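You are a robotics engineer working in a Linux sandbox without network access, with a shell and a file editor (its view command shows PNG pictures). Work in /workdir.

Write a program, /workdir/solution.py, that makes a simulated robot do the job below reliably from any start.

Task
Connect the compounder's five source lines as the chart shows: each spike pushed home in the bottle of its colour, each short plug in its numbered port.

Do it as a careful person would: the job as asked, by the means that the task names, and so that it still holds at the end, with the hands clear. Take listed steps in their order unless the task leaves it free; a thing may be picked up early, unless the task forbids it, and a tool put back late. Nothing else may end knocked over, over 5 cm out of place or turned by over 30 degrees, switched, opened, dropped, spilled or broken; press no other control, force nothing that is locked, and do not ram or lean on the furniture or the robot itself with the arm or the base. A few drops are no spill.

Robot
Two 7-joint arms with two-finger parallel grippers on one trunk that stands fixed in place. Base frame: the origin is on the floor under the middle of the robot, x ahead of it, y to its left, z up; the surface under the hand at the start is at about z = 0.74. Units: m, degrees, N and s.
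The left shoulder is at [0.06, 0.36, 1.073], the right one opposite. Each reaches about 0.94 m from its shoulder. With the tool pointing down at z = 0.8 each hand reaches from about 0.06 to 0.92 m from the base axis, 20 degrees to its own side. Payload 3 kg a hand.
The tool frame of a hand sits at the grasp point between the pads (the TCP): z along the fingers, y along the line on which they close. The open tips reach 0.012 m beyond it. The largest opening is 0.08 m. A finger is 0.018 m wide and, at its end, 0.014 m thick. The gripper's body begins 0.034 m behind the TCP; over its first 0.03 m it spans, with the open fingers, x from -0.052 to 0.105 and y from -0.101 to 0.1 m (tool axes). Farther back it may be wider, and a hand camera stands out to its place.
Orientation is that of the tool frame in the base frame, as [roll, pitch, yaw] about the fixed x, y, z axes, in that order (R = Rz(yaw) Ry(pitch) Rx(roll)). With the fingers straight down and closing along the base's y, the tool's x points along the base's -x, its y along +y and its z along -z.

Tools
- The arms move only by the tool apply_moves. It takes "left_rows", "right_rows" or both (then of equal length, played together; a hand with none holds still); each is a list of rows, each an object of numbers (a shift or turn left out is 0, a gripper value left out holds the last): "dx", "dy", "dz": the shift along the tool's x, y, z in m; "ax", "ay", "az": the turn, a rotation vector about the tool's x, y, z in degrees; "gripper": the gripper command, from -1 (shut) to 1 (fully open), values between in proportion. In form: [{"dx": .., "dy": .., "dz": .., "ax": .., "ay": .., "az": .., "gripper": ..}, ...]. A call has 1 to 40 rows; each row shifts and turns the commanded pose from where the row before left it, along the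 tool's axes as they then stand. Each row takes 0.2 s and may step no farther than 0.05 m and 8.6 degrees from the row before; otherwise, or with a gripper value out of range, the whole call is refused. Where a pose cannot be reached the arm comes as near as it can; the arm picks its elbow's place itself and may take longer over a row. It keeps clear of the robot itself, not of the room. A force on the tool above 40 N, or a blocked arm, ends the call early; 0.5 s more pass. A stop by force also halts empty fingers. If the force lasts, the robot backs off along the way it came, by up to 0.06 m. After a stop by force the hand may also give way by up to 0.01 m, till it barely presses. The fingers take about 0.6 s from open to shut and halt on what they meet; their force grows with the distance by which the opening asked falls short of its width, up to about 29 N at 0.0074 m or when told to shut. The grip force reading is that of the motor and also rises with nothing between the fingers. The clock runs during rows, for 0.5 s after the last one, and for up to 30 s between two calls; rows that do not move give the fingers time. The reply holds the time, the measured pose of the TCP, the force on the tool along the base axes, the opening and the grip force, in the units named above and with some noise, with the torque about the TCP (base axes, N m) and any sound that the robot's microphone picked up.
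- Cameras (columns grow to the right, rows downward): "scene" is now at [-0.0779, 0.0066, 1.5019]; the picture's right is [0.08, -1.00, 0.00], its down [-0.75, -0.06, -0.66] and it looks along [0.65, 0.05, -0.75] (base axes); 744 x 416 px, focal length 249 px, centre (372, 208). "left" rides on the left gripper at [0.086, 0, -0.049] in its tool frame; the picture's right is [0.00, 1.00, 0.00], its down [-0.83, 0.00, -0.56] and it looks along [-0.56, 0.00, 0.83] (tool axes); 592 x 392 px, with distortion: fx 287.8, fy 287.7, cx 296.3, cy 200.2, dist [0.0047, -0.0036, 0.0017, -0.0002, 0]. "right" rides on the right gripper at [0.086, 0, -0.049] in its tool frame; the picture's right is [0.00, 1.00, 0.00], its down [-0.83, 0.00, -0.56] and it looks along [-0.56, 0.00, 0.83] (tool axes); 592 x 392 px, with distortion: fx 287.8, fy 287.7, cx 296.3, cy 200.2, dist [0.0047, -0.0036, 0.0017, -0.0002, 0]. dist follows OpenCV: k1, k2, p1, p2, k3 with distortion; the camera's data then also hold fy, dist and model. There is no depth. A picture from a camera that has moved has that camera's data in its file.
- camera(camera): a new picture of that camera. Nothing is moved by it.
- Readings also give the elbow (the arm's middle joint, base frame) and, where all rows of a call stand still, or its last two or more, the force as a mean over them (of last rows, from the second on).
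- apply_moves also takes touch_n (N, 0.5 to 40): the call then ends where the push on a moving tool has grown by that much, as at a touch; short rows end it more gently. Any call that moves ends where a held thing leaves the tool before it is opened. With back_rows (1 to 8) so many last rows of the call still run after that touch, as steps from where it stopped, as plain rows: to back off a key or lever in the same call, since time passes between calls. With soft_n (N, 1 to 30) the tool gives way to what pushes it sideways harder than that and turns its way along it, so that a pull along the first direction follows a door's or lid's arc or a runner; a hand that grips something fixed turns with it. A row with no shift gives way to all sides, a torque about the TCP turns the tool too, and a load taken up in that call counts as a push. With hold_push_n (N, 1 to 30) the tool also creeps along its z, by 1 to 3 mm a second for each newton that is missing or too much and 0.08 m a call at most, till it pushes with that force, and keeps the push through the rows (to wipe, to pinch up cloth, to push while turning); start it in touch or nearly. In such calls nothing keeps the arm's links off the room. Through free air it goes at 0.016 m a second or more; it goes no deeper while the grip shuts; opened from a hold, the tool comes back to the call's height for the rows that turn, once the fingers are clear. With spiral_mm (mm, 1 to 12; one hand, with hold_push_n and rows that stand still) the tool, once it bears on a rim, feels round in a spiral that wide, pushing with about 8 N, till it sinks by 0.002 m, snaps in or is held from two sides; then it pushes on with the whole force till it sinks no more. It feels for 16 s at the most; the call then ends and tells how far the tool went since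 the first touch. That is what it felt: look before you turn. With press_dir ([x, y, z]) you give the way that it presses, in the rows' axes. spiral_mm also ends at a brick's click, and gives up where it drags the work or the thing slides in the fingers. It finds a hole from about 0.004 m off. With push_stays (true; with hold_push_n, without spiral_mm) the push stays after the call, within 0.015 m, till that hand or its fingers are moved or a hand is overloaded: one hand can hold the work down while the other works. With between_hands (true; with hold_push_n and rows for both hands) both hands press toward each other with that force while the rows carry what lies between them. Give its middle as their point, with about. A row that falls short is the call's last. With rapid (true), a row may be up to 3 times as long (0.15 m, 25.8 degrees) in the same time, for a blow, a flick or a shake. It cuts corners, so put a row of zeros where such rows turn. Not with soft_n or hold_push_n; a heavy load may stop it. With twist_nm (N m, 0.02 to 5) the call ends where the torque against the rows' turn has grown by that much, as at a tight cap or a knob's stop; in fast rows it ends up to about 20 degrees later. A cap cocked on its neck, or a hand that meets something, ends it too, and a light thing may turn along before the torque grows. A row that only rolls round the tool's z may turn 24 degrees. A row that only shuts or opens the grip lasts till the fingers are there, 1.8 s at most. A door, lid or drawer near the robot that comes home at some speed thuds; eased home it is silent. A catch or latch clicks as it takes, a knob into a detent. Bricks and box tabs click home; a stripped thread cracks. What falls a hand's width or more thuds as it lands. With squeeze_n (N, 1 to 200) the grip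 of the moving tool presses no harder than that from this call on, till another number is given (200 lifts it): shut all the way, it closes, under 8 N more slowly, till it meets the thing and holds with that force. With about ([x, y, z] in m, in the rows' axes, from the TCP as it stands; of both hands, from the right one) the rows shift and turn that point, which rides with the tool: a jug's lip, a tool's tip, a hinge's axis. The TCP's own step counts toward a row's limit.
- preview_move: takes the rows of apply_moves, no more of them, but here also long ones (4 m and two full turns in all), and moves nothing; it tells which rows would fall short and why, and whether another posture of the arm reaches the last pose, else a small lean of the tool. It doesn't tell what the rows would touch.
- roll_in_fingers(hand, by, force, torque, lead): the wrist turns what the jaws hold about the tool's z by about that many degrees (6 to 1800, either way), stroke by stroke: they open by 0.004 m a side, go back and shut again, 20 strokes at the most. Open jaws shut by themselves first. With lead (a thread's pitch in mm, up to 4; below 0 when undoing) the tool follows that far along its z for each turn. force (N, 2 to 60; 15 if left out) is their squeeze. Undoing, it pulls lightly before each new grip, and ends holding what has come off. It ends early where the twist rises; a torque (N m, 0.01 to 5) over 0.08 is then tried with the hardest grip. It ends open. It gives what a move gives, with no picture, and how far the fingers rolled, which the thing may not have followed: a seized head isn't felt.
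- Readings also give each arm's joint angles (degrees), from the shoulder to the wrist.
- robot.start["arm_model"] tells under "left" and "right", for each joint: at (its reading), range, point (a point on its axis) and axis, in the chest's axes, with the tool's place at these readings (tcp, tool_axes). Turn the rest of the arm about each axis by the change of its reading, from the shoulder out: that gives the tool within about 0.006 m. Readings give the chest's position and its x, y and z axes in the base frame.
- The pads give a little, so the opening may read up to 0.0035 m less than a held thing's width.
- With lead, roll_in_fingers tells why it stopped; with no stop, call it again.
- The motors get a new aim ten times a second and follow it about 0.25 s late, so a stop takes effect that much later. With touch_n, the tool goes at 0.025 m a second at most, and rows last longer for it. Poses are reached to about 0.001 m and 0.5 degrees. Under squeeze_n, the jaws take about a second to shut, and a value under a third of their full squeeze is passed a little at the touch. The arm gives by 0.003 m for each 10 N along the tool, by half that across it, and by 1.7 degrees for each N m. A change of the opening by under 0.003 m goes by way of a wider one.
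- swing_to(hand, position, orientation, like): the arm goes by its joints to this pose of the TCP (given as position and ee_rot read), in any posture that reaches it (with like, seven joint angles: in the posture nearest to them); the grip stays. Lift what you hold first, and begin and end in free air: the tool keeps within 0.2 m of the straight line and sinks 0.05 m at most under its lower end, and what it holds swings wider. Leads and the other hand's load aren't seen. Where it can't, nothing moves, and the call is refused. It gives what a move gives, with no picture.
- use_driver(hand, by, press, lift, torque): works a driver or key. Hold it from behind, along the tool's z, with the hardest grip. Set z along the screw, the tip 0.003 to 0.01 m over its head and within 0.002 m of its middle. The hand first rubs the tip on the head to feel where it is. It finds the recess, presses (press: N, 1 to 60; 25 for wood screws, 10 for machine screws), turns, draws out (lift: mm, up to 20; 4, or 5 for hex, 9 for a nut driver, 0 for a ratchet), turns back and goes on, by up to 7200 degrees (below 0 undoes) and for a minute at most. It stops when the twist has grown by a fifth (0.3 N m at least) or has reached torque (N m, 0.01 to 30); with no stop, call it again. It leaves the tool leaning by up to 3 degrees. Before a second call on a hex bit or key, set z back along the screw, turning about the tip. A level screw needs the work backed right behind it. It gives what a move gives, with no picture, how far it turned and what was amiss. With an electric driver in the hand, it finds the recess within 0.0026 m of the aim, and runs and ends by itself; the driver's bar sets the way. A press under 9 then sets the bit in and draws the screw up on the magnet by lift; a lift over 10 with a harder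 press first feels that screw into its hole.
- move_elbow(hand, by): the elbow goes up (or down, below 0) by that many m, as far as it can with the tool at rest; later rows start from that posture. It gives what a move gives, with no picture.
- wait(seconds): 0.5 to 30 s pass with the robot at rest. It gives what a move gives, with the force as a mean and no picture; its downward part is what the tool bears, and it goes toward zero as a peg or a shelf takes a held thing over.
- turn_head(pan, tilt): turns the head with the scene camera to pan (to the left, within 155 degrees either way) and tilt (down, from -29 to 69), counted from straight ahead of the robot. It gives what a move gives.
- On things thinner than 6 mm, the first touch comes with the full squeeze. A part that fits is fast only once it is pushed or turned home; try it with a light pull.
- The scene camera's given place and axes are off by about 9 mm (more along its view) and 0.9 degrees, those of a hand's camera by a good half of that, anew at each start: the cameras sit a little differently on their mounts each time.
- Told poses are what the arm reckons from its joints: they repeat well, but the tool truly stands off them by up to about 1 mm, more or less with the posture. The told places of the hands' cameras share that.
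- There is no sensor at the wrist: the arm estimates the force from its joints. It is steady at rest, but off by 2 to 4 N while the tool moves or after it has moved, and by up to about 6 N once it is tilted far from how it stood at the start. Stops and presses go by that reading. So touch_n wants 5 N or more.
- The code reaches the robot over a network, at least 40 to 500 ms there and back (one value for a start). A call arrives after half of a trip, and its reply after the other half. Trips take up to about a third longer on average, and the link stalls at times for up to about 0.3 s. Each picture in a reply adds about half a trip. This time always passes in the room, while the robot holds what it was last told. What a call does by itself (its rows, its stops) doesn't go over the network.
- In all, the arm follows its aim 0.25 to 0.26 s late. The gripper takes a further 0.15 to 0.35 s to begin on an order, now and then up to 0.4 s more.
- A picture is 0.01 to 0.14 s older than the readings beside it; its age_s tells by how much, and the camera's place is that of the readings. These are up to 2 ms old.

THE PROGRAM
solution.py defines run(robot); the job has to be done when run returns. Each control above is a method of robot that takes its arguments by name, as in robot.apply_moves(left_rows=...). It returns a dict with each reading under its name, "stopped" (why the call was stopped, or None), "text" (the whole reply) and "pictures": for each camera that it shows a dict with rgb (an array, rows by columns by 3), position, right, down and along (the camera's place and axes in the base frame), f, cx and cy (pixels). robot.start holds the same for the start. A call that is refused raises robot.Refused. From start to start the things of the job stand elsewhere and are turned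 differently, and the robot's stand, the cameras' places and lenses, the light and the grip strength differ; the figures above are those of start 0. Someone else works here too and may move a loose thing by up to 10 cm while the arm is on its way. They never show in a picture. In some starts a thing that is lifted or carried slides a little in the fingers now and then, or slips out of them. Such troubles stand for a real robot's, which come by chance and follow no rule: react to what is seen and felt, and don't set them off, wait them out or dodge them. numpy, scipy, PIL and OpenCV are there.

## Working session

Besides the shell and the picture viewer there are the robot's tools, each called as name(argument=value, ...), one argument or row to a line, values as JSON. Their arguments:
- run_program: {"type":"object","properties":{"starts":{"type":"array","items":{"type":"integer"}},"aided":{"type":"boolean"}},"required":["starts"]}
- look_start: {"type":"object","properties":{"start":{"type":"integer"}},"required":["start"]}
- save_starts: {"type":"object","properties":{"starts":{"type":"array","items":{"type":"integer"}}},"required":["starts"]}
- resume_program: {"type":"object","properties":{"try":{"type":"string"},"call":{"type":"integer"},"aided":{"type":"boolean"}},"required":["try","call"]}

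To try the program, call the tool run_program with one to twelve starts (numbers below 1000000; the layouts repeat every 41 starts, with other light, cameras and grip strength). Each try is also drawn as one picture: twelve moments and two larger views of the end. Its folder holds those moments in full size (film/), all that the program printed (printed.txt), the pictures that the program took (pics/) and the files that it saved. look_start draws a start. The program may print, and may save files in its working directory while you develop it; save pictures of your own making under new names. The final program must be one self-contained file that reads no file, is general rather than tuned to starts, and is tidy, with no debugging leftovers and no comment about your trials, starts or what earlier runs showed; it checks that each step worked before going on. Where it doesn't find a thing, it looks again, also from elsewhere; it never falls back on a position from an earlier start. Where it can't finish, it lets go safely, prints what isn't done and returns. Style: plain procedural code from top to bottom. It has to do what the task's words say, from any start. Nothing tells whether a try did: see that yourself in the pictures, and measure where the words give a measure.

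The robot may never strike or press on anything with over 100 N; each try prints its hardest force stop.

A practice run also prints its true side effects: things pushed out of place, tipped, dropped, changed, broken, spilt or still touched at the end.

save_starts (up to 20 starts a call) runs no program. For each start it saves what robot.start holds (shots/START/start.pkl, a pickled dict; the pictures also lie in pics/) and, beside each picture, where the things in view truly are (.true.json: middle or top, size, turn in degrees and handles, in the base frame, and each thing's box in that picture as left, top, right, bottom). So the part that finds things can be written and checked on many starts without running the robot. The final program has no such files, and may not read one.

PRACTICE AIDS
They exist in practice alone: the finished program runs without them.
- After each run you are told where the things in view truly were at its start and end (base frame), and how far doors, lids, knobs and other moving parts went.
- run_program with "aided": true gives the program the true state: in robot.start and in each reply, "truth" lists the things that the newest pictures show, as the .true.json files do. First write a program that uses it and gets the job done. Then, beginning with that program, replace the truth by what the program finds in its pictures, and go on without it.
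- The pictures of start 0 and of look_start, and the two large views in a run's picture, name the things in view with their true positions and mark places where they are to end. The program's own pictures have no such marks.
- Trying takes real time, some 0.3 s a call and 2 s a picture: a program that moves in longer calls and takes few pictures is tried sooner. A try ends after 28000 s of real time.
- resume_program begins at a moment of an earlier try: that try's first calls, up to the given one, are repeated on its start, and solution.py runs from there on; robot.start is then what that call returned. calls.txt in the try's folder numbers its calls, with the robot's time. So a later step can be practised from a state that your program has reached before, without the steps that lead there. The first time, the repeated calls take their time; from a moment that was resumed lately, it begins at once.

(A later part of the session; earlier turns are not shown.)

```bash
cd /workdir; cat src/e_plan.py
```

```text
# ---------------------------------------------------------------- planning

def anchor_of(colour):
    """Where a line's cable leaves its seated end, or None if it is loose."""
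    if (colour, "plug") in state["seated"]:
        return port_of(colour, 0.04)
    if (colour, "spike") in state["seated"]:
        return cap_of(colour) + 0.05 * UP
    return None


def turning_point(colour):
    """The place in front of the compounder where a hand turns level for this line's spike, and back."""
    return at_height((port_of(colour) + cap_of(colour)) / 2 - 0.18 * toward(state["unit"][2]), HOVER_Z)


def level_posture(hand, colour):
    """Best heading and joint angles for a level hand at a bottle, with their worth; None if there are none."""
    turns = np.repeat([-12.0, -6.0, 0.0, 6.0, 12.0], 24)
    yaws = state["unit"][2] + turns
    angles = LEVEL_POSTURE + np.random.default_rng(0).normal(0.0, 20.0, (len(turns), 7))
    margins = []
    for place in (cap_of(colour) + 0.06 * UP, cap_of(colour) + 0.02 * UP, turning_point(colour)):
        angles, margin = inverse(hand, place, level_tool(yaws), angles)
        margins.append(margin)
    margin = np.min(margins[1:], 0)
    worth = np.minimum(margin, 30.0) - 0.05 * np.abs(angles - LEVEL_POSTURE).max(1) - 0.5 * np.abs(turns)
    best = np.where(margin > 8.0, worth, -np.inf).argmax()
    return (yaws[best], angles[best], worth[best]) if margin[best] > 8.0 else None


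def plan_seating():
    """Note for each connector which hands can seat it, the better one first."""
    state["level"] = {(hand, colour): level_posture(hand, colour) for hand in HANDS for colour in HUES}
    state["able"] = {}
    for colour in HUES:
        state["able"][colour, "plug"] = [hand for hand in HANDS
                                         if within_reach(hand, port_of(colour, 0.01), state["unit"][2])]
        state["able"][colour, "spike"] = sorted((hand for hand in HANDS if state["level"][hand, colour]),
                                                key=lambda hand: -state["level"][hand, colour][2])


def seating_risk(hand, colour, kind, places, yaws):
    """From 0 to 3, how much a line's cable will be in the way if a hand seats a connector that lies so.

    The cable of a seated spike arches to the side of the hand that seated it, which should not be over an open cap.
    If the hand has twisted it on the way, the arch is so wide that it catches on the hand.
    """
    if kind == "plug":
        return np.zeros(np.shape(yaws))
    bottle, side = state["bottles"].index(colour), SIDE[hand]
    over_cap = side * SLOTS[bottle] < 0.0 and (state["bottles"][bottle - side], kind) not in state["seated"]
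    way = bearing(places - port_of(colour))
    as_laid = side * way % 360.0 - 360.0 + side * ((yaws - way + 180.0) % 360.0 - 180.0)
    as_taken = wrist_turn(hand, places, yaws) + side * shoulder_bearing(hand, places)
    return over_cap + 2.0 * (np.abs(as_taken - as_laid) > 180.0)


def hand_room(points, yaws):
    """How far the body and camera of a hand that is down on the table stay from all obstacles."""
    body = np.meshgrid(np.linspace(-0.03, 0.03, 4), np.linspace(-0.101, 0.101, 11))
    camera = np.meshgrid(np.linspace(-0.105, 0.052, 9), np.linspace(-0.05, 0.05, 6))
    ahead, left = (np.r_[a.ravel(), b.ravel()] for a, b in zip(body, camera))
    return on_map(state["room"], in_base(frames(points, yaws), ahead, left, 0.0)).min(1)


def can_grasp(hand, points, yaws, *spare):
    return np.all([within_reach(hand, at_height(points, z), yaws, *spare) for z in (GRASP_Z, LOOK_Z, HOVER_Z)], 0)


def untried(points, yaws):
    """Whether grasps differ from all those that have failed; a cable that was missed may arch over a stretch."""
    fresh = np.ones(np.shape(yaws), bool)
    for part, point, yaw in state["failed"]:
        if part == "cable":
            fresh &= level_distance(points, point) > 0.04
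        else:
            fresh &= (level_distance(points, point) > 0.01) | (np.abs(angle_between(yaws, yaw) - 90.0) < 70.0)
    return fresh


def white_parts(line):
    """Points on the flange and pin of a line's spike."""
    if "spike" not in line["ends"]:
        return np.zeros((0, 3))
    place, yaw = line["ends"]["spike"]
    return in_base((*place[:2], yaw), np.array([0.022, 0.022, 0.022, 0.028, 0.034, 0.039]),
                   np.array([-0.008, 0.0, 0.008, 0.0, 0.0, 0.0]), TABLE)


def points_of(colours):
    """Points on these lines, and one far away so that there is always a nearest."""
    lines = [line for colour, line in state["lines"].items() if colour in colours]
    return np.vstack([[-1.0, 0.0, TABLE], *(line["points"] for line in lines), *map(white_parts, lines)])


def other_lines(colour):
    return points_of(set(HUES) - {colour})


def gap_to(points, places):
    return cKDTree(points[:, :2]).query(places[..., :2])[0]


def lies_under(colour, other):
    """Whether another line crosses over this one: it was laid later, or it makes a gap in this one."""
    line, later = state["lines"][colour], state["laid"][other] - state["laid"][colour]
    spots = line["points"] if later > 0 else line["gaps"] if later == 0 else []
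    return other != colour and len(spots) > 0 and cdist(spots, state["lines"][other]["points"]).min() < 0.004


def connector_grasp(colour, kind):
    """Hand, point, heading and opening for a connector that can be picked up and seated; else None."""
    line = state["lines"].get(colour)
    if not line or kind not in line["ends"]:
        return None
    place, yaw = line["ends"][kind]
    point, width = place - GRIP_BACK[kind] * toward(yaw), WIDTH[kind] + 0.008
    own = np.vstack([line["points"], white_parts(line)])
    for points, half_width in ((own, 0.014), (other_lines(colour), 0.0)):
        ahead, left = np.abs(in_frame((*point[:2], yaw), points))
        if np.any((ahead < 0.012) & (left >= half_width) & (left < width / 2 + 0.0155)):
            return None
    ahead, left = in_frame((*place[:2], yaw), other_lines(colour))
    if np.any((ahead > -0.025) & (ahead < TIP[kind] + 0.002) & (np.abs(left) < 0.008)):
        return None
    if hand_room(point[None], np.array([yaw]))[0] < 0.012 or not untried(point, yaw):
        return None
    risk = {hand: seating_risk(hand, colour, kind, point, yaw) for hand in HANDS}
    bearable = len(state["shifted"][colour, kind]) + state["setbacks"][colour]
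    hands = [hand for hand in state["able"][colour, kind] if can_grasp(hand, point, yaw) and risk[hand] <= bearable]
    if kind == "plug":
        hands.sort(key=lambda hand: -SIDE[hand] * point[1])
    hands.sort(key=lambda hand: (risk[hand], level_distance(pose(hand)[0], point) > 0.03))
    return (hands[0], point, yaw, width) if hands else None


def free_lengths(colour):
    """For each point of a line, how far it is along the cable from the end that hangs lowest from a pinch there."""
    line, anchor = state["lines"][colour], anchor_of(colour)
    sides = np.array([line["along"], line["along"].max() - line["along"]])
    if anchor is None:
        return LINE - sides.min(0)
    ends = line["points"][sides.argmin(1)]
    if "spike" in line["ends"]:
        return sides[level_distance(ends, line["ends"]["spike"][0]).argmin()] + 0.025
    gaps = level_distance(ends, anchor)
    return np.maximum(LINE - 0.04 - gaps.min() - sides[gaps.argmin()], 0.05)


def cable_grasp(colour, anyhow=False):
    """Hand, point, heading and opening to pinch a line's cable, or anyhow any part of it; None if there is no room."""
    line = state["lines"].get(colour)
    if not line:
        return None
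    own, foreign = line["points"], other_lines(colour)
    picks = np.argsort(line["along"])[::10]
    near = cdist(own[picks], own) < 0.007
    spots = near @ own / near.sum(1, keepdims=True)
    ends = np.array(line["thick"] + [own[line["along"].argmin()], own[line["along"].argmax()]])
    usable = (anyhow | (cdist(spots, ends).min(1) > 0.03)) & (gap_to(foreign, spots) > 0.012)
    if anchor_of(colour) is not None:
        usable &= level_distance(spots, anchor_of(colour)) > 0.06
    if not usable.any():
        return None
    widest, least_room, turn_step = (0.08, 0.003, 5.0) if anyhow else (0.056, 0.007, 15.0)
    turns = np.arange(0.0, 360.0, turn_step)
    spots, picks = np.repeat(spots[usable], len(turns), 0), np.repeat(picks[usable], len(turns))
    yaws = np.tile(turns, usable.sum())
    nearby = np.vstack([own, white_parts(line), foreign[gap_to(own, foreign) < 0.06]])
    ahead, left = np.abs(in_frame(frames(spots, yaws), nearby))
    left[ahead > 0.012] = 1.0
    left, outside = np.hsplit(left, [len(own) + anyhow * len(white_parts(line))])
    widths = np.full(len(spots), 0.022)
    for _ in range(4):      # open wider till no finger comes down on the line itself
        beside = np.where(left < widths[:, None] / 2 + 0.016, left, 0.0).max(1)
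        widths = np.maximum(widths, 2.0 * beside + 0.01)
    inside = left < widths[:, None] / 2
    remote = np.abs(line["along"] - line["along"][picks, None]) > 0.045
    doubled = np.any(inside[:, :len(own)] & remote, 1) | ((inside.sum(1) > 75) & (not anyhow))
    spare = np.hstack([np.where(inside, 1.0, left), outside]).min(1) - widths / 2 - 0.014
    room = hand_room(spots, yaws)
    wanted, weight = (0.1, 1.0) if anchor_of(colour) is not None else (LINE if anyhow else LINE / 2, 0.5)
    worth = (6.0 * np.minimum(spare, 0.008) + 3.0 * np.minimum(room, 0.035) - 3.0 * widths - 0.15 * doubled
             - weight * np.abs(free_lengths(colour)[picks] - wanted))
    worth[(widths > widest) | (spare < 0.002) | (room < least_room) | ~untried(spots, yaws)] = -np.inf
    worths = []
    for hand in HANDS:
        stays = (level_distance(spots, pose(hand)[0]) < 0.012) & (angle_between(yaws, heading(hand)) < 16.0)
        handy = 0.05 * (stays + SIDE[hand] * spots[:, 1])
        worths.append(np.where(can_grasp(hand, spots, yaws), worth + handy, -np.inf))
    which, i = np.unravel_index(np.argmax(worths), (2, len(spots)))
    return (HANDS[which], spots[i], yaws[i], widths[i]) if np.isfinite(worths[which][i]) else None


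def table_spots():
    """Spots on the free table that have room for a hand."""
    spots = state["cells"][::10, ::10].reshape(-1, 3)
    return spots[(on_map(state["room"], spots) > 0.08) & (on_map(state["edge_room"], spots) > 0.04)
                 & (spots[:, 0] < 0.72)]


def lane_worth(colour, kind, places, yaws, lanes, spread=0.0):
    """How good it is to lay a line along lanes, so that an end comes to lie at places with these headings.

    A doubled line lies by spread to either side of its lane.
    """
    others = other_lines(colour)
    loose = points_of([other for other in HUES if other != colour and anchor_of(other) is None])
    end = in_base(frames(places, yaws), np.array([-0.04, 0.0, 0.04]), 0.0, TABLE)
    edge_room = on_map(state["edge_room"], np.hstack([end, lanes])).min(1) - spread
    worth = (1.5 * np.minimum(gap_to(others, end).min(1) - spread, 0.07)
             + 0.5 * np.minimum(gap_to(others, lanes) - spread, 0.04).mean(1)
             + 3.0 * np.minimum(gap_to(loose, lanes).min(1) - spread, 0.035)
             + 2.0 * np.minimum(hand_room(places, yaws) - spread, 0.05)
             + 3.0 * np.minimum(edge_room, 0.055) + 10.0 * np.minimum(edge_room, 0.02)
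             + 3.0 * np.minimum(on_map(state["room"], lanes).min(1) - spread, 0.03))
    for gain, spare, spare_turn in ((0.1, 0.0, 0.0), (0.05, 0.015, 10.0), (0.03, 0.03, 20.0), (0.02, 0.03, 45.0)):
        worth += gain * np.max([can_grasp(hand, places, yaws, spare + spread / 2, spare_turn)
                                * 0.5 ** seating_risk(hand, colour, kind, places, yaws)
                                for hand in state["able"][colour, kind]], 0)
    return worth


def passable(hand, points, yaws):
    """Whether a hand reaches all of each row of poses without having to unwind its wrist."""
    return within_reach(hand, points, yaws).all(1) & (np.abs(np.diff(wrist_turn(hand, points, yaws))) < 120.0).all(1)


def plug_route(hand, colour):
    """Poses from overhead down to a port, along which a hand that holds the plug lays the line out.

    The route is as long as the line, so that no slack is left to go astray.
    """
    lead, first, pause, second = (grid.reshape(-1, 1) for grid in np.meshgrid(
        np.arange(0.0, 0.21, 0.025), np.arange(-150.0, 151.0, 15.0), [0.0, 0.06], [-90.0, -45.0, 0.0, 45.0, 90.0]))
    stride, bend = 0.02, np.radians(0.06)       # bend: the cable that a degree of turn takes up
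    along = np.arange(0.0, LINE - 0.08, stride)
    again = lead + bend * np.abs(first) + pause
    yaws = state["unit"][2] + 180.0 + sum(np.sign(turn) * np.clip((along - start) / bend, 0.0, np.abs(turn))
                                          for start, turn in ((lead, first), (again, second)))
    lanes = port_of(colour, 0.05) + stride * (np.cumsum(toward(yaws), 1) - toward(yaws))
    route = at_height(lanes, np.interp((along / along[-2]) ** 0.85, [0.0, 1.0], [PORT_Z + PORT_VIEW, CARRY_Z]))[:, :-1]
    turns = SIDE[hand] * (yaws[:, :-1] - 180.0 - shoulder_bearing(hand, route))
    lags = turns - np.clip(turns, -190.0, 100.0)        # the hand points along the lane as far as its wrist turns
    headings, lag = yaws[:, :-1] - 180.0 - SIDE[hand] * lags, np.abs(lags).max(1)
    depth, side = in_frame(state["unit"], lanes)
    open_slots = [slot for slot, other in zip(SLOTS, state["chart"]) if other != colour and anchor_of(other) is None]
    before_port = np.any([np.abs(side - slot) < 0.02 for slot in open_slots + [np.inf]], 0)
    worth = (lane_worth(colour, "spike", lanes[:, -1], yaws[:, -1], lanes)
             - 0.4 * np.where(before_port, np.maximum(depth + 0.17, 0.0), 0.0).max(1)
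             - 0.0002 * (np.abs(first) + 1.5 * np.abs(second))[:, 0] - 0.0004 * lag - 0.05 * lanes[:, -1, 0])
    usable = passable(hand, route, headings) & (lag < 75.0) & ((again + bend * np.abs(second))[:, 0] < along[-1] - 0.1)
    if not usable.any():
        raise Setback(f"there is no lane for the {colour} line")
    i = np.where(usable, worth, -np.inf).argmax()
    return route[i, ::-1], headings[i, ::-1]


def cable_route(hand, colour, kind, position):
    """Point overhead, last point and heading for a hand that has pinched a cable at a position, to lay an end well."""
    line, anchor = state["lines"][colour], anchor_of(colour)
    lengths, distances = free_lengths(colour), level_distance(line["points"], position)
    hang = min(lengths[distances.argmin()], LINE - 0.05)
    if anchor is None and hang < 0.35:
        spread, twists = 0.04, [90.0, -90.0]
    else:
        freer = line["points"][np.where(distances < 0.02, lengths, np.inf).argmin()] - position
        spread, twists = 0.0, [0.0 if freer @ toward(heading(hand)) > 0.0 else 180.0]
    lifted = hang if anchor is None else min(hang, 0.13)        # a seated end leaves no cable for a higher lift
    spots, directions = table_spots(), np.arange(0.0, 360.0, 20.0)
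    spot, outward, twist = (grid.ravel() for grid in np.meshgrid(range(len(spots)), directions, twists))
    places, yaws = spots[spot], outward + twist
    lanes = places[:, None] - np.linspace(0.0, lifted - 0.05, 8)[:, None] * toward(outward)[:, None]
    route = np.stack([at_height(places + 0.01 * toward(outward), TABLE + lifted + 0.06),
                      at_height(lanes[:, -1], GRASP_Z + 0.016)], 1)
    usable = (passable(hand, route, yaws[:, None]) & (hand_room(route[:, 1], yaws) > 0.025)
              & (on_map(state["edge_room"], route[:, 1]) > 0.04))
    if anchor is not None:
        bend = 0.0004 * angle_between(bearing(places - anchor), state["unit"][2] + 180.0)
        usable &= ((np.linalg.norm(route - anchor, axis=2).max(1) < LINE - 0.08 - hang - bend)
                   & (angle_between(outward, bearing(places - anchor)) < 80.0))
    for place, yaw in state["shifted"][colour, kind][-4:]:       # what has not helped is not done again
        usable &= (level_distance(places, place) > 0.06) | (angle_between(outward, yaw) > 30.0)
    if not usable.any():
        raise Setback(f"there is no free place for the {colour} line")
    places, outward, lanes, route, yaws = (values[usable] for values in (places, outward, lanes, route, yaws))
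    worth = (lane_worth(colour, kind, places, outward, lanes, spread) - 0.03 * level_distance(places, position)
             - 0.00004 * angle_between(yaws, heading(hand)))
    i = worth.argmax()
    state["shifted"][colour, kind].append((places[i], outward[i]))
    return *route[i], yaws[i]


def clearance(points):
    return np.minimum(on_map(state["room"], points), gap_to_unit(points))


def is_caught(colour):
    """Whether a loose line may run under the compounder or upset something, and drawing it away is still of use."""
    if colour not in state["lines"] or anchor_of(colour) is not None or state["freed"].count(colour) >= 4:
        return False
    points = state["lines"][colour]["points"]
    return gap_to_unit(points).min() < 0.008 or on_map(state["tall_room"], points).min() < 0.02


def freeing_goal(hand, colour):
    """Where a line touches what it is nearest to, and where the hand that holds it goes to draw it away from that."""
    line, position, anchor = state["lines"][colour], pose(hand)[0], anchor_of(colour)
    gaps = clearance(line["points"])
    lengths = np.abs(line["along"] - line["along"][level_distance(line["points"], position).argmin()])
    touching = gaps < gaps.min() + 0.004
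    i = np.where(touching, lengths, np.inf).argmin()
    outward, pull = (grid.ravel() for grid in np.meshgrid(np.arange(0.0, 360.0, 5.0), np.arange(-0.13, 0.28, 0.04)))
    goals = at_height(line["points"][i] + (lengths[i] + pull)[:, None] * toward(outward), GRASP_Z + 0.03)
    yaws = np.full(len(goals), heading(hand))
    ways = np.linspace(position, goals, 17)[1:]
    room = np.min([hand_room(points, yaws) for points in ways], 0)
    gain = clearance(line["points"][i] + 0.05 * toward(outward)) - gaps[i]
    usable = (can_grasp(hand, goals, yaws) & (room > 0.004) & (gain > 0.008) & (lengths[i] + pull > 0.05)
              & (on_map(state["edge_room"], goals) > 0.05)
              & (gap_to(on_unit(-0.03, SLOTS, 0.0), ways[4:]).min(0) > 0.06))
    if anchor is not None:
        usable &= level_distance(goals, anchor) < 0.25
    if not usable.any():
        raise Setback(f"there is no room to draw the {colour} line away")
    worth = (np.minimum(room, 0.02) + 0.3 * np.minimum(hand_room(goals, yaws), 0.05) + 0.5 * gain
             - 0.3 * np.abs(pull - 0.07 - np.ptp(lengths[touching])) - 0.5 * np.maximum(goals[:, 0] - 0.7, 0.0))
    return line["points"][i], goals[np.where(usable, worth, -np.inf).argmax()]


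def resting_place(hand, colour):
    """A free spot near a hand where it can put down what it holds of a line."""
    position = pose(hand)[0]
    spots = table_spots()
    yaws = np.full(len(spots), heading(hand))
    usable = can_grasp(hand, spots, yaws) & (hand_room(spots, yaws) > 0.02)
    if anchor_of(colour) is not None:
        usable &= level_distance(spots, anchor_of(colour)) < 0.28
    worth = (np.minimum(gap_to(other_lines(colour), spots), 0.06) + np.minimum(on_map(state["edge_room"], spots), 0.12)
             - 0.2 * level_distance(spots, position))
    return spots[np.where(usable, worth, -np.inf).argmax()] if usable.any() else position
```

```bash
cd /workdir; cat src/d_map.py
```

```text
# ---------------------------------------------------------------- map of the table

def new_map():
    x, y = np.meshgrid(np.arange(MAP_SHAPE[0]), np.arange(MAP_SHAPE[1]), indexing="ij")
    state.update(
        cells=np.stack([MAP_ORIGIN[0] + x * CELL, MAP_ORIGIN[1] + y * CELL, np.full(MAP_SHAPE, TABLE + 0.003)], -1),
        coloured={colour: np.zeros(MAP_SHAPE, bool) for colour in HUES},
        marked=np.ones(MAP_SHAPE, bool),        # anything but bare table, and all that has not been seen
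        tall=np.full(MAP_SHAPE, np.nan),        # 1 where all views agree on a dark thing as high as a hand's body
        on_table=np.ones(MAP_SHAPE, bool), shots=[], lines={})


def on_map(layer, points):
    """Values of a map layer at points; the map's border stands for all beyond it."""
    cells = np.clip(np.rint((points[..., :2] - MAP_ORIGIN) / CELL).astype(int), 0, np.subtract(MAP_SHAPE, 1))
    return layer[cells[..., 0], cells[..., 1]]


def distance_to(mask):
    return cv2.distanceTransform((~mask).astype(np.uint8), cv2.DIST_L2, cv2.DIST_MASK_5) * CELL


def broad(mask, cells):
    """The parts of a mask that are at least so many cells wide."""
    return cv2.morphologyEx(mask.astype(np.uint8), cv2.MORPH_OPEN, np.ones((cells, cells), np.uint8)) > 0


def table_in_view(hand, shot):
    """1 for the pixels that may show the table, 0 for those of the fingers and the compounder."""
    free = np.zeros(shot["image"].shape[:2], np.float32)
    free[3:-3, 3:-3] = 1.0
    position, orientation = pose(hand)
    gap = opening(hand) / 2 - 0.004
    tips = np.array([[0.011, side, FINGERTIP + 0.002] for side in (-gap, gap)])
    (first, row), (last, _) = project(shot, position + tips @ orientation.T).astype(int)
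    free[row:, :first] = free[row:, last:] = 0.0
    for depths, half_width, top in (((-0.001, HOUSING_DEPTH), UNIT_HALF_WIDTH, HOUSING_Z),
                                    ((HOUSING_DEPTH, UNIT_DEPTH - 0.01), UNIT_HALF_WIDTH - 0.01, CAP_Z + 0.003)):
        corners = on_unit(*np.meshgrid(depths, [-half_width, half_width], [TABLE, top])).reshape(-1, 3)
        cv2.fillConvexPoly(free, cv2.convexHull(np.rint(project(shot, corners)).astype(np.int32)), 0.0)
    return free


def absorb(hand, shot):
    """Enter what the picture that a hand has just taken shows of the table into the map."""
    def in_view(points):
        pixels, offsets = project(shot, points), points - camera_pose(shot)[0]
        steep = np.hypot(offsets[..., 0], offsets[..., 1]) < -1.4 * offsets[..., 2]
        return pixels, steep & (sample(table_in_view(hand, shot), pixels) > 0.99)
    pixels, seen = in_view(state["cells"])
    smooth = cv2.GaussianBlur(shot["image"], (0, 0), 0.7)
    for colour, strength in colour_maps(sample(smooth, pixels), narrower_than=15).items():
        coloured = strength > np.maximum(0.12, 0.45 * cv2.dilate(strength, np.ones((5, 5), np.uint8)))
        state["coloured"][colour][seen] = coloured[seen]
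    light = np.log(cv2.GaussianBlur(shot["image"].mean(2), (0, 0), 1.4) + 0.05)
    marked = (np.hypot(*np.gradient(light)) > 0.04) | (chroma(cv2.blur(smooth, (3, 3)))[0] > 0.09)
    state["marked"][seen] = (sample(marked.astype(np.float32), pixels) > 0.5)[seen]
    state["shots"] = [dict(shot, margin=distance_to(~seen))] + state["shots"][:11]
    pixels, seen = in_view(state["cells"] + 0.055 * UP)
    dark = cv2.erode(sample(smooth.max(2), pixels, 1.0), np.ones((3, 3), np.uint8)) < 0.58
    state["tall"][seen] = np.fmin(state["tall"], dark)[seen]


def find_table_edge():
    """Fit the table's near edge to the first marks on the way from the free table to the robot."""
    x, y = state["cells"][..., 0], state["cells"][..., 1]
    columns = np.abs(y[0]) < 0.4
    edge = np.where(state["marked"] & (x < 0.36), x, 0.0).max(0)[columns]
    fit = least_squares(lambda line: line[0] + line[1] * y[0, columns] - edge, [np.median(edge), 0.0],
                        loss="cauchy", f_scale=0.004)
    state["on_table"] = x > fit.x[0] + fit.x[1] * y + 0.012


def follow_cable(points):
    """Distance along a cable for each of its points, and the middles of the gaps in it."""
    distances = cdist(points, points)
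    links = minimum_spanning_tree(distances).toarray()
    graph = np.where(distances < 0.0065, distances, links)
    end = dijkstra(graph, directed=False, indices=0).argmax()
    first, second = np.nonzero(links > 0.003)
    return dijkstra(graph, directed=False, indices=end), (points[first] + points[second]) / 2


def fit_connector(shot, colour, near):
    """Kind, place and heading of a connector that lies near a point of a picture, or None."""
    cell, half = 0.0005, 0.05
    steps = np.arange(-half, half, cell)
    dx, dy = np.meshgrid(steps, steps)
    origin = at_height(near, AXIS_Z["spike"])
    patch = sample(shot["image"], project(shot, origin + np.stack([dx, dy, 0.0 * dx], -1)))
    strength = cv2.GaussianBlur(colour_maps(patch)[colour], (0, 0), 1.2)
    strength = np.minimum(strength, 0.8 * np.percentile(strength[80:120, 80:120], 75))

    def values(image, poses, ahead, left):
        points = in_base(frames(poses, poses[:, 2]), ahead.ravel(), left.ravel(), 0.0)
        return sample(image, (points[..., :2] + half) / cell)
    ahead, left = np.meshgrid(np.arange(-0.028, 0.021, 0.001), np.arange(-0.012, 0.0121, 0.001))
    half_width = np.select([ahead > BODY / 2, ahead > -BODY / 2, ahead > -BODY / 2 - 0.008],
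                           [-1.0, 0.008, 0.0035], 0.002)
    template = cv2.GaussianBlur(np.clip((half_width - np.abs(left)) / 0.001 + 0.5, 0.0, 1.0), (0, 0), 0.8).ravel()
    template = (template - template.mean()) / np.linalg.norm(template - template.mean())
    best = np.zeros(3)
    for shift, turn, turns in ((0.005, 172.5, 24), (0.002, 9.0, 7), (0.0007, 3.0, 7)):
        shifts = np.linspace(-shift, shift, 5)
        poses = best + np.stack(np.meshgrid(shifts, shifts, np.linspace(-turn, turn, turns)), -1).reshape(-1, 3)
        found = values(strength, poses, ahead, left)
        found -= found.mean(1, keepdims=True)
        scores = found @ template / (np.linalg.norm(found, axis=1) + 1e-6)
        best = poses[scores.argmax()]
    if scores.max() < 0.85:
        return None

    def brightness(aheads, lefts):
        return values(patch.min(2), best[None], *np.meshgrid(aheads, lefts)).reshape(len(lefts), -1)
    flange = np.median(brightness([0.0165, 0.018, 0.0195], np.linspace(-0.007, 0.007, 29)), 0)
    pin = brightness(np.linspace(0.026, 0.034, 5), np.linspace(-0.004, 0.004, 17)).max(0)
    table = brightness([0.02, 0.025, 0.03, 0.035], [-0.013, 0.013])
    white = (np.median(flange) + np.median(pin)) / 2 / np.median(table)
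    return "spike" if white > 1.11 else "plug", origin + [best[0], best[1], 0.0], best[2]


def make_out_ends(colour, line):
    """Note where a line is thick, and the connectors that can be made out there."""
    bulk = cv2.GaussianBlur(line["mask"].astype(np.float32), (0, 0), 2.7)[line["mask"]]
    while bulk.max() > 0.62 and len(line["thick"]) < 4:
        near = line["points"][bulk.argmax()]
        bulk[level_distance(line["points"], near) < 0.019] = 0.0
        line["thick"].append(near)
        shot = next((shot for shot in state["shots"] if on_map(shot["margin"], near) > 0.03), None)
        connector = shot and fit_connector(shot, colour, near)
        if connector:
            line["ends"].setdefault(connector[0], connector[1:])


def trace(colour):
    """The thin thing of a colour on the map that is most like a line, or None.

    Of a line that hangs from its bottle, only a short piece may lie on the table.
    """
    mask, anchor = state["coloured"][colour] & state["on_table"], anchor_of(colour)
    if anchor is not None:
        mask &= np.linalg.norm(state["cells"] - anchor, axis=2) < LINE
    hidden = (gap_to_unit(state["cells"]) < 0.012) & (anchor is None)
    bridged = distance_to(mask) < np.select([hidden, state["marked"]], [0.07, 0.022], 0.008)
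    groups = cv2.connectedComponents(bridged.astype(np.uint8))[1]
    shortest = 0.04 if (colour, "spike") in state["seated"] else 0.12
    lines = []
    for group, size in enumerate(np.bincount(groups[mask])):
        cells = mask & (groups == group) if 2.0 * shortest / CELL < size < 2200 else None
        if cells is not None and state["cells"][cells][:, 0].min() < BACK + 0.04:
            along, gaps = follow_cable(state["cells"][cells])
            if along.max() > max(shortest, size * CELL ** 2 / 0.02):
                lines.append(dict(mask=cells, points=state["cells"][cells], along=along, gaps=gaps, thick=[], ends={}))
                make_out_ends(colour, lines[-1])
    return max(lines, key=lambda line: line["along"].max() + 0.15 * bool(line["ends"]), default=None)


def reach_of(line, exact=False):
    """The cells in which a line, its shadow or the white part of its spike may leave marks."""
    cells = distance_to(line["mask"]) < 0.015
    known = line["ends"].values() if exact else []
    for place, yaw in known:
        ahead, left = in_frame((*place[:2], yaw), state["cells"])
        cells |= np.hypot(ahead - np.clip(ahead, 0.0, TIP["spike"]), left) < 0.02
    for near in line["thick"]:
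        if all(level_distance(place, near) > 0.02 for place, _ in known):
            cells |= level_distance(state["cells"], near) < 0.05
    return cells


def read_map():
    """Trace the lines on the map; all other marks are obstacles."""
    state["lines"] = {colour: line for colour in HUES if (line := trace(colour))}
    obstacles = state["marked"] & state["on_table"]
    for line in state["lines"].values():
        obstacles &= ~reach_of(line, exact=True)
    state["edge_room"] = distance_to(~state["on_table"])
    tall = broad((state["tall"] == 1.0) & (state["edge_room"] > 0.05) & (gap_to_unit(state["cells"]) > 0.07), 9)
    obstacles = broad(obstacles, 2) | tall
    depth, side = in_frame(state["unit"], state["cells"])
    obstacles[(depth > -0.016) & (depth < UNIT_DEPTH + 0.016) & (np.abs(side) < UNIT_HALF_WIDTH + 0.016)] = False
    obstacles |= np.logical_or.accumulate(obstacles & (state["cells"][..., 0] > BACK), 0)
    obstacles |= (depth > 0.0) & (depth < HOUSING_DEPTH) & (np.abs(side) < UNIT_HALF_WIDTH)
    obstacles |= np.hypot(depth - BOTTLE_DEPTH, side - np.clip(side, SLOTS[-1], SLOTS[0])) < PITCH / 2
    state["room"], state["tall_room"] = distance_to(obstacles), distance_to(tall)


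def forget(colour):
    """Take a line off the map, as it is about to move."""
    line = state["lines"].pop(colour, None)
    if line:
        state["marked"] &= ~reach_of(line)
        state["coloured"][colour] &= ~reach_of(line)


def survey(hand, target):
    """Look down on a part of the table and bring the map up to date."""
    offset, along = state["lens"][hand]
    tilts = np.arange(-30.0, 16.0, 5.0)
    places = target - tool(0.0, tilts) @ (0.4 * along + offset)
    if level_distance(target, shoulder(hand)) > 0.72:
        hand = "left" if target[1] > 0.0 else "right"
    usable = downward_posture(hand, places, 0.0, tilts)[1] > 10.0
    use(hand)
    rise(hand, HOVER_Z)
    absorb(hand, look_at(hand, target, 0.4, 0.0, tilts[usable.argmax()], width=0.08))
    read_map()


def survey_round(colour):
    """Fill in the map round a line's connectors, where the fingers have hidden it so far."""
    line = state["lines"][colour]
    x, y, _ = np.mean(line["thick"] or line["points"], 0)
    for ahead in (0.0, 0.08):
        survey(HANDS[int(y < 0.0)], np.array([min(x + ahead, 0.88), y, TABLE]))


def survey_side(hand):
    """Look at the table beside the compounder and in front of it, on a hand's own side."""
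    middle = state["unit"][1]
    survey(hand, np.array([0.68, middle + 0.31 * SIDE[hand], TABLE]))
    survey(hand, np.array([0.38, middle + 0.22 * SIDE[hand], TABLE]))


def survey_table():
    for hand in sorted(HANDS, key=lambda hand: hand != state["hand"]):
        survey_side(hand)
```

```bash
cd /workdir; cat src/c_unit.py; ls; ls dev; cat dev/build.sh; cat dev/e36.py
```

```text
# ---------------------------------------------------------------- pictures

def take(camera):
    """A new picture, with its colours balanced on its greys."""
    reply = state["robot"].camera(camera=camera)
    listen(reply)
    return balanced(dict(reply["pictures"][camera], camera=camera))


def balanced(shot):
    image = np.asarray(shot["rgb"], np.float32)
    pixels = image[::4, ::4].reshape(-1, 3)
    pixels = pixels[pixels.mean(1) > 40.0]
    grey = np.median(pixels, 0)
    for _ in range(2):
        scaled = pixels / grey
        tint = np.ptp(scaled, axis=1) / scaled.mean(1)
        grey = np.median(pixels[tint <= np.median(tint)], 0)
    return dict(shot, image=image / grey)


def camera_pose(shot, mount=None):
    """Place and axes (right, down, along as columns) of the camera, corrected for how it sits on its mount."""
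    mount = state["mount"][shot["camera"]] if mount is None else mount
    axes = np.array([shot["right"], shot["down"], shot["along"]]).T
    return np.array(shot["position"]) + axes @ mount[:3], axes @ Rotation.from_rotvec(mount[3:]).as_matrix()


def project(shot, points, mount=None):
    """Pixels (column, row) of points in the base frame."""
    place, axes = camera_pose(shot, mount)
    local = (points - place) @ axes
    depth = np.maximum(local[..., 2], 1e-3)
    x, y = np.clip(local[..., 0] / depth, -3.0, 3.0), np.clip(local[..., 1] / depth, -3.0, 3.0)
    k1, k2, p1, p2, k3 = shot.get("dist", [0.0] * 5)
    r2 = np.minimum(x * x + y * y, 2.0)
    gain = 1.0 + r2 * (k1 + r2 * (k2 + r2 * k3))
    return np.stack([shot["f"] * (x * gain + 2 * p1 * x * y + p2 * (r2 + 2 * x * x)) + shot["cx"],
                     shot.get("fy", shot["f"]) * (y * gain + p1 * (r2 + 2 * y * y) + 2 * p2 * x * y) + shot["cy"]], -1)


def sample(image, pixels, outside=0.0):
    """Values of an image at an array of pixels (rows by columns by 2)."""
    return cv2.remap(image, pixels.astype(np.float32), None, cv2.INTER_LINEAR,
                     borderMode=cv2.BORDER_CONSTANT, borderValue=(outside,) * 4)


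def chroma(image):
    """Strength and hue (degrees) of the colour of each pixel."""
    red, green, blue = np.moveaxis(image, -1, 0)
    light = image.mean(-1) + 0.15
    a, b = (red - green) * 0.866 / light, ((red + green) / 2 - blue) / light
    return np.hypot(a, b), np.degrees(np.arctan2(b, a))


def colour_maps(image, narrower_than=None):
    """For each colour of the lines, how strongly each pixel has it; on request only in narrow things."""
    strength, hue = chroma(image)
    if narrower_than:
        strength = cv2.morphologyEx(strength, cv2.MORPH_TOPHAT, np.ones((narrower_than,) * 2, np.uint8))
    nearest = np.argmin([angle_between(hue, own) for own in HUES.values()], 0)
    return {colour: np.where(nearest == i, strength, 0.0).astype(np.float32) for i, colour in enumerate(HUES)}


# ---------------------------------------------------------------- compounder and chart

def search_unit(shot, xs, ys, yaws):
    """The pose on this grid where a picture looks most like the compounder, and how much."""
    light = np.log(cv2.GaussianBlur(shot["image"].mean(2), (0, 0), 0.8) + 0.05)
    strength = cv2.GaussianBlur(chroma(shot["image"])[0], (0, 0), 1.5)
    gaps = np.array([-2.45, -1.5, -0.5, 0.5, 1.5, 2.45]) * PITCH
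    x, y = (grid.reshape(-1, 1) for grid in np.meshgrid(xs, ys))
    best = (-np.inf, None)
    for yaw in yaws:
        def at(image, depth, side, z):
            return sample(image, project(shot, in_base((x, y, yaw), depth, side, z)), -1.0)
        face = np.maximum(at(light, 0.0, gaps, PORT_Z - 0.016), at(light, 0.0, gaps, PORT_Z + 0.016))
        dark = face.mean(1)
        top = at(light, 0.014, gaps, HOUSING_Z) - face
        table = at(light, -0.02, gaps, TABLE) - face
        ends = at(light, 0.0, np.array([-1.0, 1.0]) * (UNIT_HALF_WIDTH + 0.03), PORT_Z - 0.016).min(1) - dark
        rings = (at(light, 0.0, SLOTS + 0.006, PORT_Z) + at(light, 0.0, SLOTS - 0.006, PORT_Z)).mean(1) / 2 - dark
        bottles = np.minimum(at(strength, BOTTLE_DEPTH - 0.014, SLOTS, CAP_Z - 0.006), 0.5).mean(1)
        score = (np.minimum(top, 1.5).mean(1) + np.minimum(top.min(1), 1.0) + np.minimum(table, 1.0).mean(1)
                 + np.minimum(ends, 0.7) + 2.0 * np.minimum(rings, 1.0) + 2.0 * bottles)
        i = score.argmax()
        if score[i] > best[0]:
            best = (score[i], np.array([x[i, 0], y[i, 0], yaw]))
    return best


def find_ports(shot, search):
    """Pixels of the ports whose bright rings show within search of their places, by their number in the row."""
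    cell, rim = 0.00025, 0.0115

    def grid(half):
        steps = np.arange(-round(half / cell), round(half / cell) + 1) * cell
        return np.meshgrid(steps, steps)
    radius = np.hypot(*grid(rim))
    ring = cv2.GaussianBlur(((radius > 0.0027) & (radius < 0.01)).astype(np.float32), (0, 0), 2.5)
    across, up = grid(rim + search)
    found = {}
    for number, side in enumerate(SLOTS):
        patch = sample(shot["image"].mean(2), project(shot, on_unit(0.0, side + across, PORT_Z + up)))
        match = cv2.matchTemplate(patch, ring, cv2.TM_CCOEFF_NORMED)
        _, score, _, (i, j) = cv2.minMaxLoc(match)
        if score > 0.75 and 0 < min(i, j) and max(i, j) < len(match) - 1:
            found[number] = project(shot, on_unit(0.0, side + i * cell - search, PORT_Z + j * cell - search))
    return found


def colour_at(shot, colour, points):
    """How strongly a picture shows a colour at an array of points (rows by columns by 3)."""
    return colour_maps(sample(shot["image"], project(shot, points)))[colour]


def shows_seated(shot, colour, kind):
    """Whether a picture from the front shows a connector's body where it is when home."""
    if kind == "plug":
        axis = port_of(colour, np.array([0.003, 0.005, 0.007]))
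    else:
        axis = cap_of(colour) + np.array([[0.013], [0.017], [0.021]]) * UP
    across = np.array([[-0.005], [0.0], [0.005]]) * toward(state["unit"][2] + 90.0)
    return colour_at(shot, colour, axis[:, None] + across).mean() > 0.12


def shows_face(shot):
    """Whether a picture shows the compounder's face where it is thought to be, by a port or a seated plug."""
    plugs = [end for end in state["seated"] if end[1] == "plug"]
    return bool(find_ports(shot, 0.004)) or any(shows_seated(shot, *end) for end in plugs)


def line_up(shot, kind):
    """Correct the compounder's place sideways, if a close picture shows the rims of the ports or caps clearly off."""
    left, offsets = toward(state["unit"][2] + 90.0), np.arange(-0.015, 0.0151, 0.0005)
    shifts, contrast = offsets[:, None, None] * left, 0.0
    for colour in HUES:
        if kind == "plug":
            rims = port_of(colour) + 0.003 * UP + np.outer([-0.0115, -0.0075, 0.0075, 0.0115], left)
            strength = sample(shot["image"].max(2), project(shot, rims + shifts))
        else:
            across = toward(bearing(cap_of(colour) - camera_pose(shot)[0]) + 90.0)
            rims = cap_of(colour) - 0.003 * UP + np.outer([-0.016, -0.012, 0.012, 0.016], across)
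            strength = colour_at(shot, colour, rims + shifts)
        contrast = contrast + np.minimum(strength, 0.5) @ [-1.0, 1.0, 1.0, -1.0]
    offset = offsets[ndimage.gaussian_filter1d(contrast, 2.0).argmax()]
    if abs(offset) > AIM_SCATTER[kind]:
        state["unit"] = state["unit"] + offset * left


def depth_in_hand(shot, colour, kind):
    """How far beyond the TCP a held connector's axis lies, by the front edge of its body; it may have slid."""
    position, orientation = pose(shot["camera"])
    depth, across = np.meshgrid(np.arange(0.0, 0.02, 0.00025), [-0.002, 0.0, 0.002])
    edge = np.broadcast_arrays(CHAMFER - GRIP_BACK[kind] - BODY / 2, across, depth - BROW[kind])
    strength = colour_at(shot, colour, position + np.stack(edge, -1) @ orientation.T).mean(0)
    if strength.max() < 0.06:
        raise Setback(f"the {colour} {kind} does not show in the fingers")
    stretches = ndimage.label(strength > 0.3 * strength.max())[0]
    return depth[0, (stretches == stretches[strength.argmax()]).argmax()]


def pivot_in_hand(shot, colour, depth):
    """By how many degrees a held spike's tip has swung toward the hand, by where its body's shaded side ends."""
    position, orientation = pose(shot["camera"])
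    pivots, across = np.meshgrid(np.arange(-25.0, 45.0, 0.5), np.linspace(-0.002, 0.002, 5))
    along, deeper, _ = np.moveaxis(FLANK * toward(pivots), -1, 0)
    edge = np.stack([CHAMFER - BODY / 2 + along, across, depth - BROW["spike"] + deeper], -1)
    image = sample(shot["image"], project(shot, position + edge @ orientation.T))
    brightening = ndimage.gaussian_filter1d(np.log(image.max(2).mean(0) + 0.02), 3.0, order=1)
    strength = colour_maps(image)[colour].min(0)
    on_body = ndimage.minimum_filter1d(strength, 9) > 0.5 * np.median(strength)
    return pivots[0, (brightening * on_body).argmax()]


def spike_tip_depth(shot, colour):
    """How far beyond the TCP the tip of a held spike lies, if that is still fit to be pushed in."""
    depth = depth_in_hand(shot, colour, "spike")
    pivot = pivot_in_hand(shot, colour, depth)
    if not -22.0 < pivot < 11.0:
        raise Setback(f"the {colour} spike has turned in the fingers")
    return depth - (TIP["spike"] - BODY / 2) * np.sin(np.radians(max(pivot, 0.0)))


def flange_gap(shot, colour):
    """How far a spike's flange is above its cap, by the lower rims of the spike's body and of the cap."""
    cap = cap_of(colour)
    front = toward(bearing(camera_pose(shot)[0] - cap) + np.linspace(-45.0, 45.0, 15))[:, None]
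    rims = []
    for radius, lowest, highest in ((0.008, 0.004, 0.018), (0.014, -0.019, -0.009)):
        heights = np.arange(lowest, highest, 0.00025)
        strength = colour_at(shot, colour, cap + radius * front + heights[:, None] * UP)
        rims.append(heights[np.median(ndimage.gaussian_filter1d(strength, 3.0, order=1), 0).argmax()])
    return rims[0] - rims[1] - CAP_TO_BODY


def look_at(hand, target, distance, yaw, tilt, width=None):
    """Point a hand's camera at a target from that distance and take a picture."""
    offset, along = state["lens"][hand]
    fly(hand, target - tool(yaw, tilt) @ (distance * along + offset), yaw, tilt=tilt, width=width)
    return take(hand)


def read_chart(shot):
    """Colours of the chart's rows from the top down, which is from port 1 on; None if they aren't clear."""
    cell = 0.002
    x, y, _ = on_unit(0.22, 0.0, 0.0)
    side, z = np.meshgrid(np.arange(0.3, -0.3, -cell), np.arange(TABLE + 0.4, TABLE + 0.04, -cell))
    maps = colour_maps(sample(shot["image"], project(shot, in_base((x, y, 0.0), 0.0, side, z))))
    labels = {}
    for colour, strength in maps.items():
        block = cv2.GaussianBlur(cv2.blur(np.clip(strength - 0.1, 0.0, 0.3), (55, 13)), (0, 0), 1.5)
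        if block.max() < 0.07:
            return None
        labels[colour] = np.array(np.unravel_index(block.argmax(), block.shape)) * cell
    order = sorted(labels, key=lambda colour: labels[colour][0])
    down, across = np.diff([labels[colour] for colour in order], axis=0).T
    stacked = down.min() > 0.6 * down.max() > 0.008 and np.abs(across).max() < 0.03
    return order if stacked else None


def find_unit_and_chart():
    """Roughly place the compounder and read the chart, with the head or else with a hand's camera."""
    def views():
        yield take("scene")
        for pan in (0.0, 12.0, -12.0):
            keep(state["robot"].turn_head(pan=pan, tilt=45.0))
            yield take("scene")
        for hand in HANDS:
            yield look_at(hand, np.array([0.75, 0.05 * SIDE[hand], CAP_Z]), 0.45, 0.0, 20.0)
            park(hand)
    for shot in views():
        score, state["unit"] = search_unit(shot, np.arange(0.4, 0.85, 0.006), np.arange(-0.35, 0.35, 0.006),
                                           np.arange(-32.0, 33.0, 4.0))
        chart = read_chart(shot) if score > 4.3 else None
        if chart:
            return chart
    raise Setback("the compounder and its chart were not found")


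def place_unit(shot):
    """Update the compounder's rough pose from a hand's picture. False if it doesn't show there."""
    unit = state["unit"]
    for span, steps, angle in ((0.1, 67, 6.0), (0.004, 9, 1.5)):
        shifts = np.linspace(-span, span, steps)
        score, unit = search_unit(shot, unit[0] + shifts, unit[1] + shifts, unit[2] + np.linspace(-angle, angle, 7))
    if score > 4.0:
        state["unit"] = unit
    return score > 4.0


def fit_mount(hand, sightings):
    """Fit a camera's mount and the compounder's pose to pictures of the ports; gives the misfit in pixels."""
    def misfit(values):
        errors = [project(shot, in_base(values[6:], 0.0, SLOTS[list(pixels)], PORT_Z), values[:6])
                  - list(pixels.values()) for shot, pixels in sightings if pixels]
        return np.concatenate([np.vstack(errors).ravel(), values[:3] / 0.015, values[3:6] / 0.025])
    fit = least_squares(misfit, np.r_[state["mount"][hand], state["unit"]], loss="soft_l1",
                        x_scale=[0.001] * 8 + [0.1])
    state["mount"][hand], state["unit"] = fit.x[:6], fit.x[6:]
    return np.sqrt(np.mean(fit.fun ** 2))


def calibrate(hand):
    """Find how a hand's camera sits, and exactly where the compounder is. Gives the pictures taken."""
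    use(hand)
    sightings = []
    views = [(0.0, 5.0, 0.28, 0.0), (-40.0, 10.0, 0.21, 0.0), (0.0, 24.0, 0.18, 0.0), (40.0, 10.0, 0.21, 0.0),
             (0.0, 24.0, 0.2, 0.08), (-25.0, 10.0, 0.24, 0.0), (25.0, 10.0, 0.24, 0.0), (0.0, 15.0, 0.22, 0.0)]
    for turn, tilt, distance, aim_above in views:
        shot = look_at(hand, on_unit(0.0, 0.0, PORT_Z + aim_above), distance, state["unit"][2] + turn, tilt)
        pixels = find_ports(shot, 0.018) if sightings or place_unit(shot) else {}
        if len(pixels) >= 3:
            sightings.append((shot, pixels))
            fit_mount(hand, sightings)
        if len(sightings) >= 5:
            sightings = [(shot, find_ports(shot, 0.004)) for shot, _ in sightings]
            if sum(len(pixels) for _, pixels in sightings) >= 15 and fit_mount(hand, sightings) < 1.0:
                state["units"][hand] = state["unit"]
                state["print"][hand] = housing_print(sightings[0][0], state["unit"], 0.0)
                return [shot for shot, _ in sightings]
    raise Setback(f"the {hand} camera could not be calibrated on the ports")


def housing_print(shot, unit, margin, cell=PRINT_CELL):
    """The dark print on the housing's top, and a margin round it, as seen from above if the compounder stands so."""
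    depth, side = ((np.arange(round((span + 2 * margin) / cell)) + 0.5) * cell - margin for span in (0.075, 0.282))
    patch = sample(shot["image"], project(shot, in_base(unit, depth[:, None] + 0.0045, side - 0.141, HOUSING_Z)))
    light = cv2.GaussianBlur(patch.max(2), (0, 0), 0.001 / cell)
    paper = cv2.morphologyEx(light, cv2.MORPH_CLOSE, np.ones((round(0.014 / cell) * 2 + 1,) * 2, np.uint8))
    ink = np.clip(1.0 - light / (paper + 0.01) - 0.1, 0.0, 0.5)
    return np.where((paper > 0.9) & (chroma(patch)[0] < 0.15), ink, 0.0).astype(np.float32)


def match_housing(shot, unit, margin, turns, cell):
    """How well the housing's print fits a picture at best, and the pose near unit at which it does."""
    scale = PRINT_CELL / cell
    known = cv2.resize(state["print"][shot["camera"]], None, fx=scale, fy=scale, interpolation=cv2.INTER_AREA)
    best = (0.0, unit)
    for turn in turns:
        turned = unit + [0.0, 0.0, turn]
        patch = housing_print(shot, turned, margin, cell)
        patch[::8, ::8] += 0.02         # keeps the score low where there is no print at all
        _, score, _, (i, j) = cv2.minMaxLoc(cv2.matchTemplate(patch, known, cv2.TM_CCOEFF_NORMED))
        if score > best[0]:
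            best = (score, in_base(turned, j * cell - margin, i * cell - margin, turned[2]))
    return best


def find_housing(shot):
    """The compounder's pose by the print on its top; None if a picture doesn't show all of that."""
    fine = (0.006, np.linspace(-2.0, 2.0, 9), PRINT_CELL)
    score, unit = match_housing(shot, state["unit"], *fine)
    if score < 0.75:
        rough = match_housing(shot, state["unit"], 0.12, np.arange(-30.0, 31.0, 2.5), 0.003)[1]
        score, unit = max((score, unit), match_housing(shot, rough, *fine), key=lambda match: match[0])
    corners = project(shot, in_base(unit, *np.meshgrid([0.01, 0.07], SLOTS[[0, -1]]), HOUSING_Z))
    return unit if score > 0.55 and np.all((corners > 0) & (corners < shot["image"].shape[1::-1])) else None


def front_view(hand, distance=0.3, turn=0.0):
    """A picture that shows the ports, the housing's top and the caps."""
    return look_at(hand, on_unit(0.07, 0.0, HOUSING_Z + 0.02), distance, state["unit"][2] + turn, 10.0)


def read_bottles(shots):
    """Colours of the bottles from left to right, by their caps and labels."""
    side = SLOTS[:, None] + np.tile([-0.006, 0.0, 0.006], 2)
    points = on_unit(BOTTLE_DEPTH - np.repeat([0.013, 0.021], 3), side, CAP_Z - np.repeat([0.005, 0.04], 3))
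    votes = sum(np.array([strength.sum(1) for strength in colour_maps(sample(shot["image"], project(shot, points)))
                         .values()]) for shot in shots)
    bottles = [list(HUES)[i] for i in votes.argmax(0)]
    if len(set(bottles)) < len(HUES):
        raise Setback("the bottles' colours could not be told apart")
    return bottles

__pycache__
dev
pics
runs
shots
solution.py
src
start0
v
build.sh
cal.pkl
cr.py
ctruth.pkl
dbg.py
depths.pkl
e1.py
e10.py
e11.py
e12.py
e13.py
e14.py
e15.py
e16.py
e17.py
e18.py
e19.py
e2.py
e20.py
e21.py
e22.py
e23.py
e24.py
e25.py
e26.py
e27.py
e28.py
e29.py
e3.py
e30.py
e31.py
e32.py
e33.py
e34.py
e35.py
e36.py
e4.py
e5.py
e6.py
e7.py
e8.py
e9.py
ed.py
env.py
g1.py
geo.py
geo2.py
geo3.py
held.pkl
jump.py
kin.py
kin2.py
lg.sh
lib0.py
lib1.py
lib2.py
mont.py
mv.py
profiles.pkl
restore.py
sh.py
spikes.pkl
src_v1
src_v2
src_v3
src_v4
src_v5
src_v6
src_v7
src_v8
src_v9
su.py
sv.py
t1.py
t10.py
t11.py
t12.py
t13.py
t14.py
t15.py
t16.py
t17.py
t18.py
t19.py
t2.py
t20.py
t21.py
t22.py
t23.py
t24.py
t25.py
t26.py
t27.py
t28.py
t29.py
t3.py
t30.py
t31.py
t32.py
t4.py
t5.py
t6.py
t7.py
t8.py
t9.py
vw.py
x0.pkl
z1.py
z2.py
z3.py
z4.py
z5.py
z6.py
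zoom.py
cd /workdir; cat src/*.py dev/dbg.py $@ > solution.py; python -m pyflakes solution.py 2>/dev/null | grep -v -e redefinition -e 'imported but'; python -m py_compile solution.py
def run(robot):
    begin(robot); get_bearings()
    for _ in range(5):
        if ('green','plug') in state['seated']: break
        if not attempt(work_on,'green','plug'):
            state['setbacks']['green']+=1; attempt(tidy_up); attempt(check_seats); attempt(survey_table)
```

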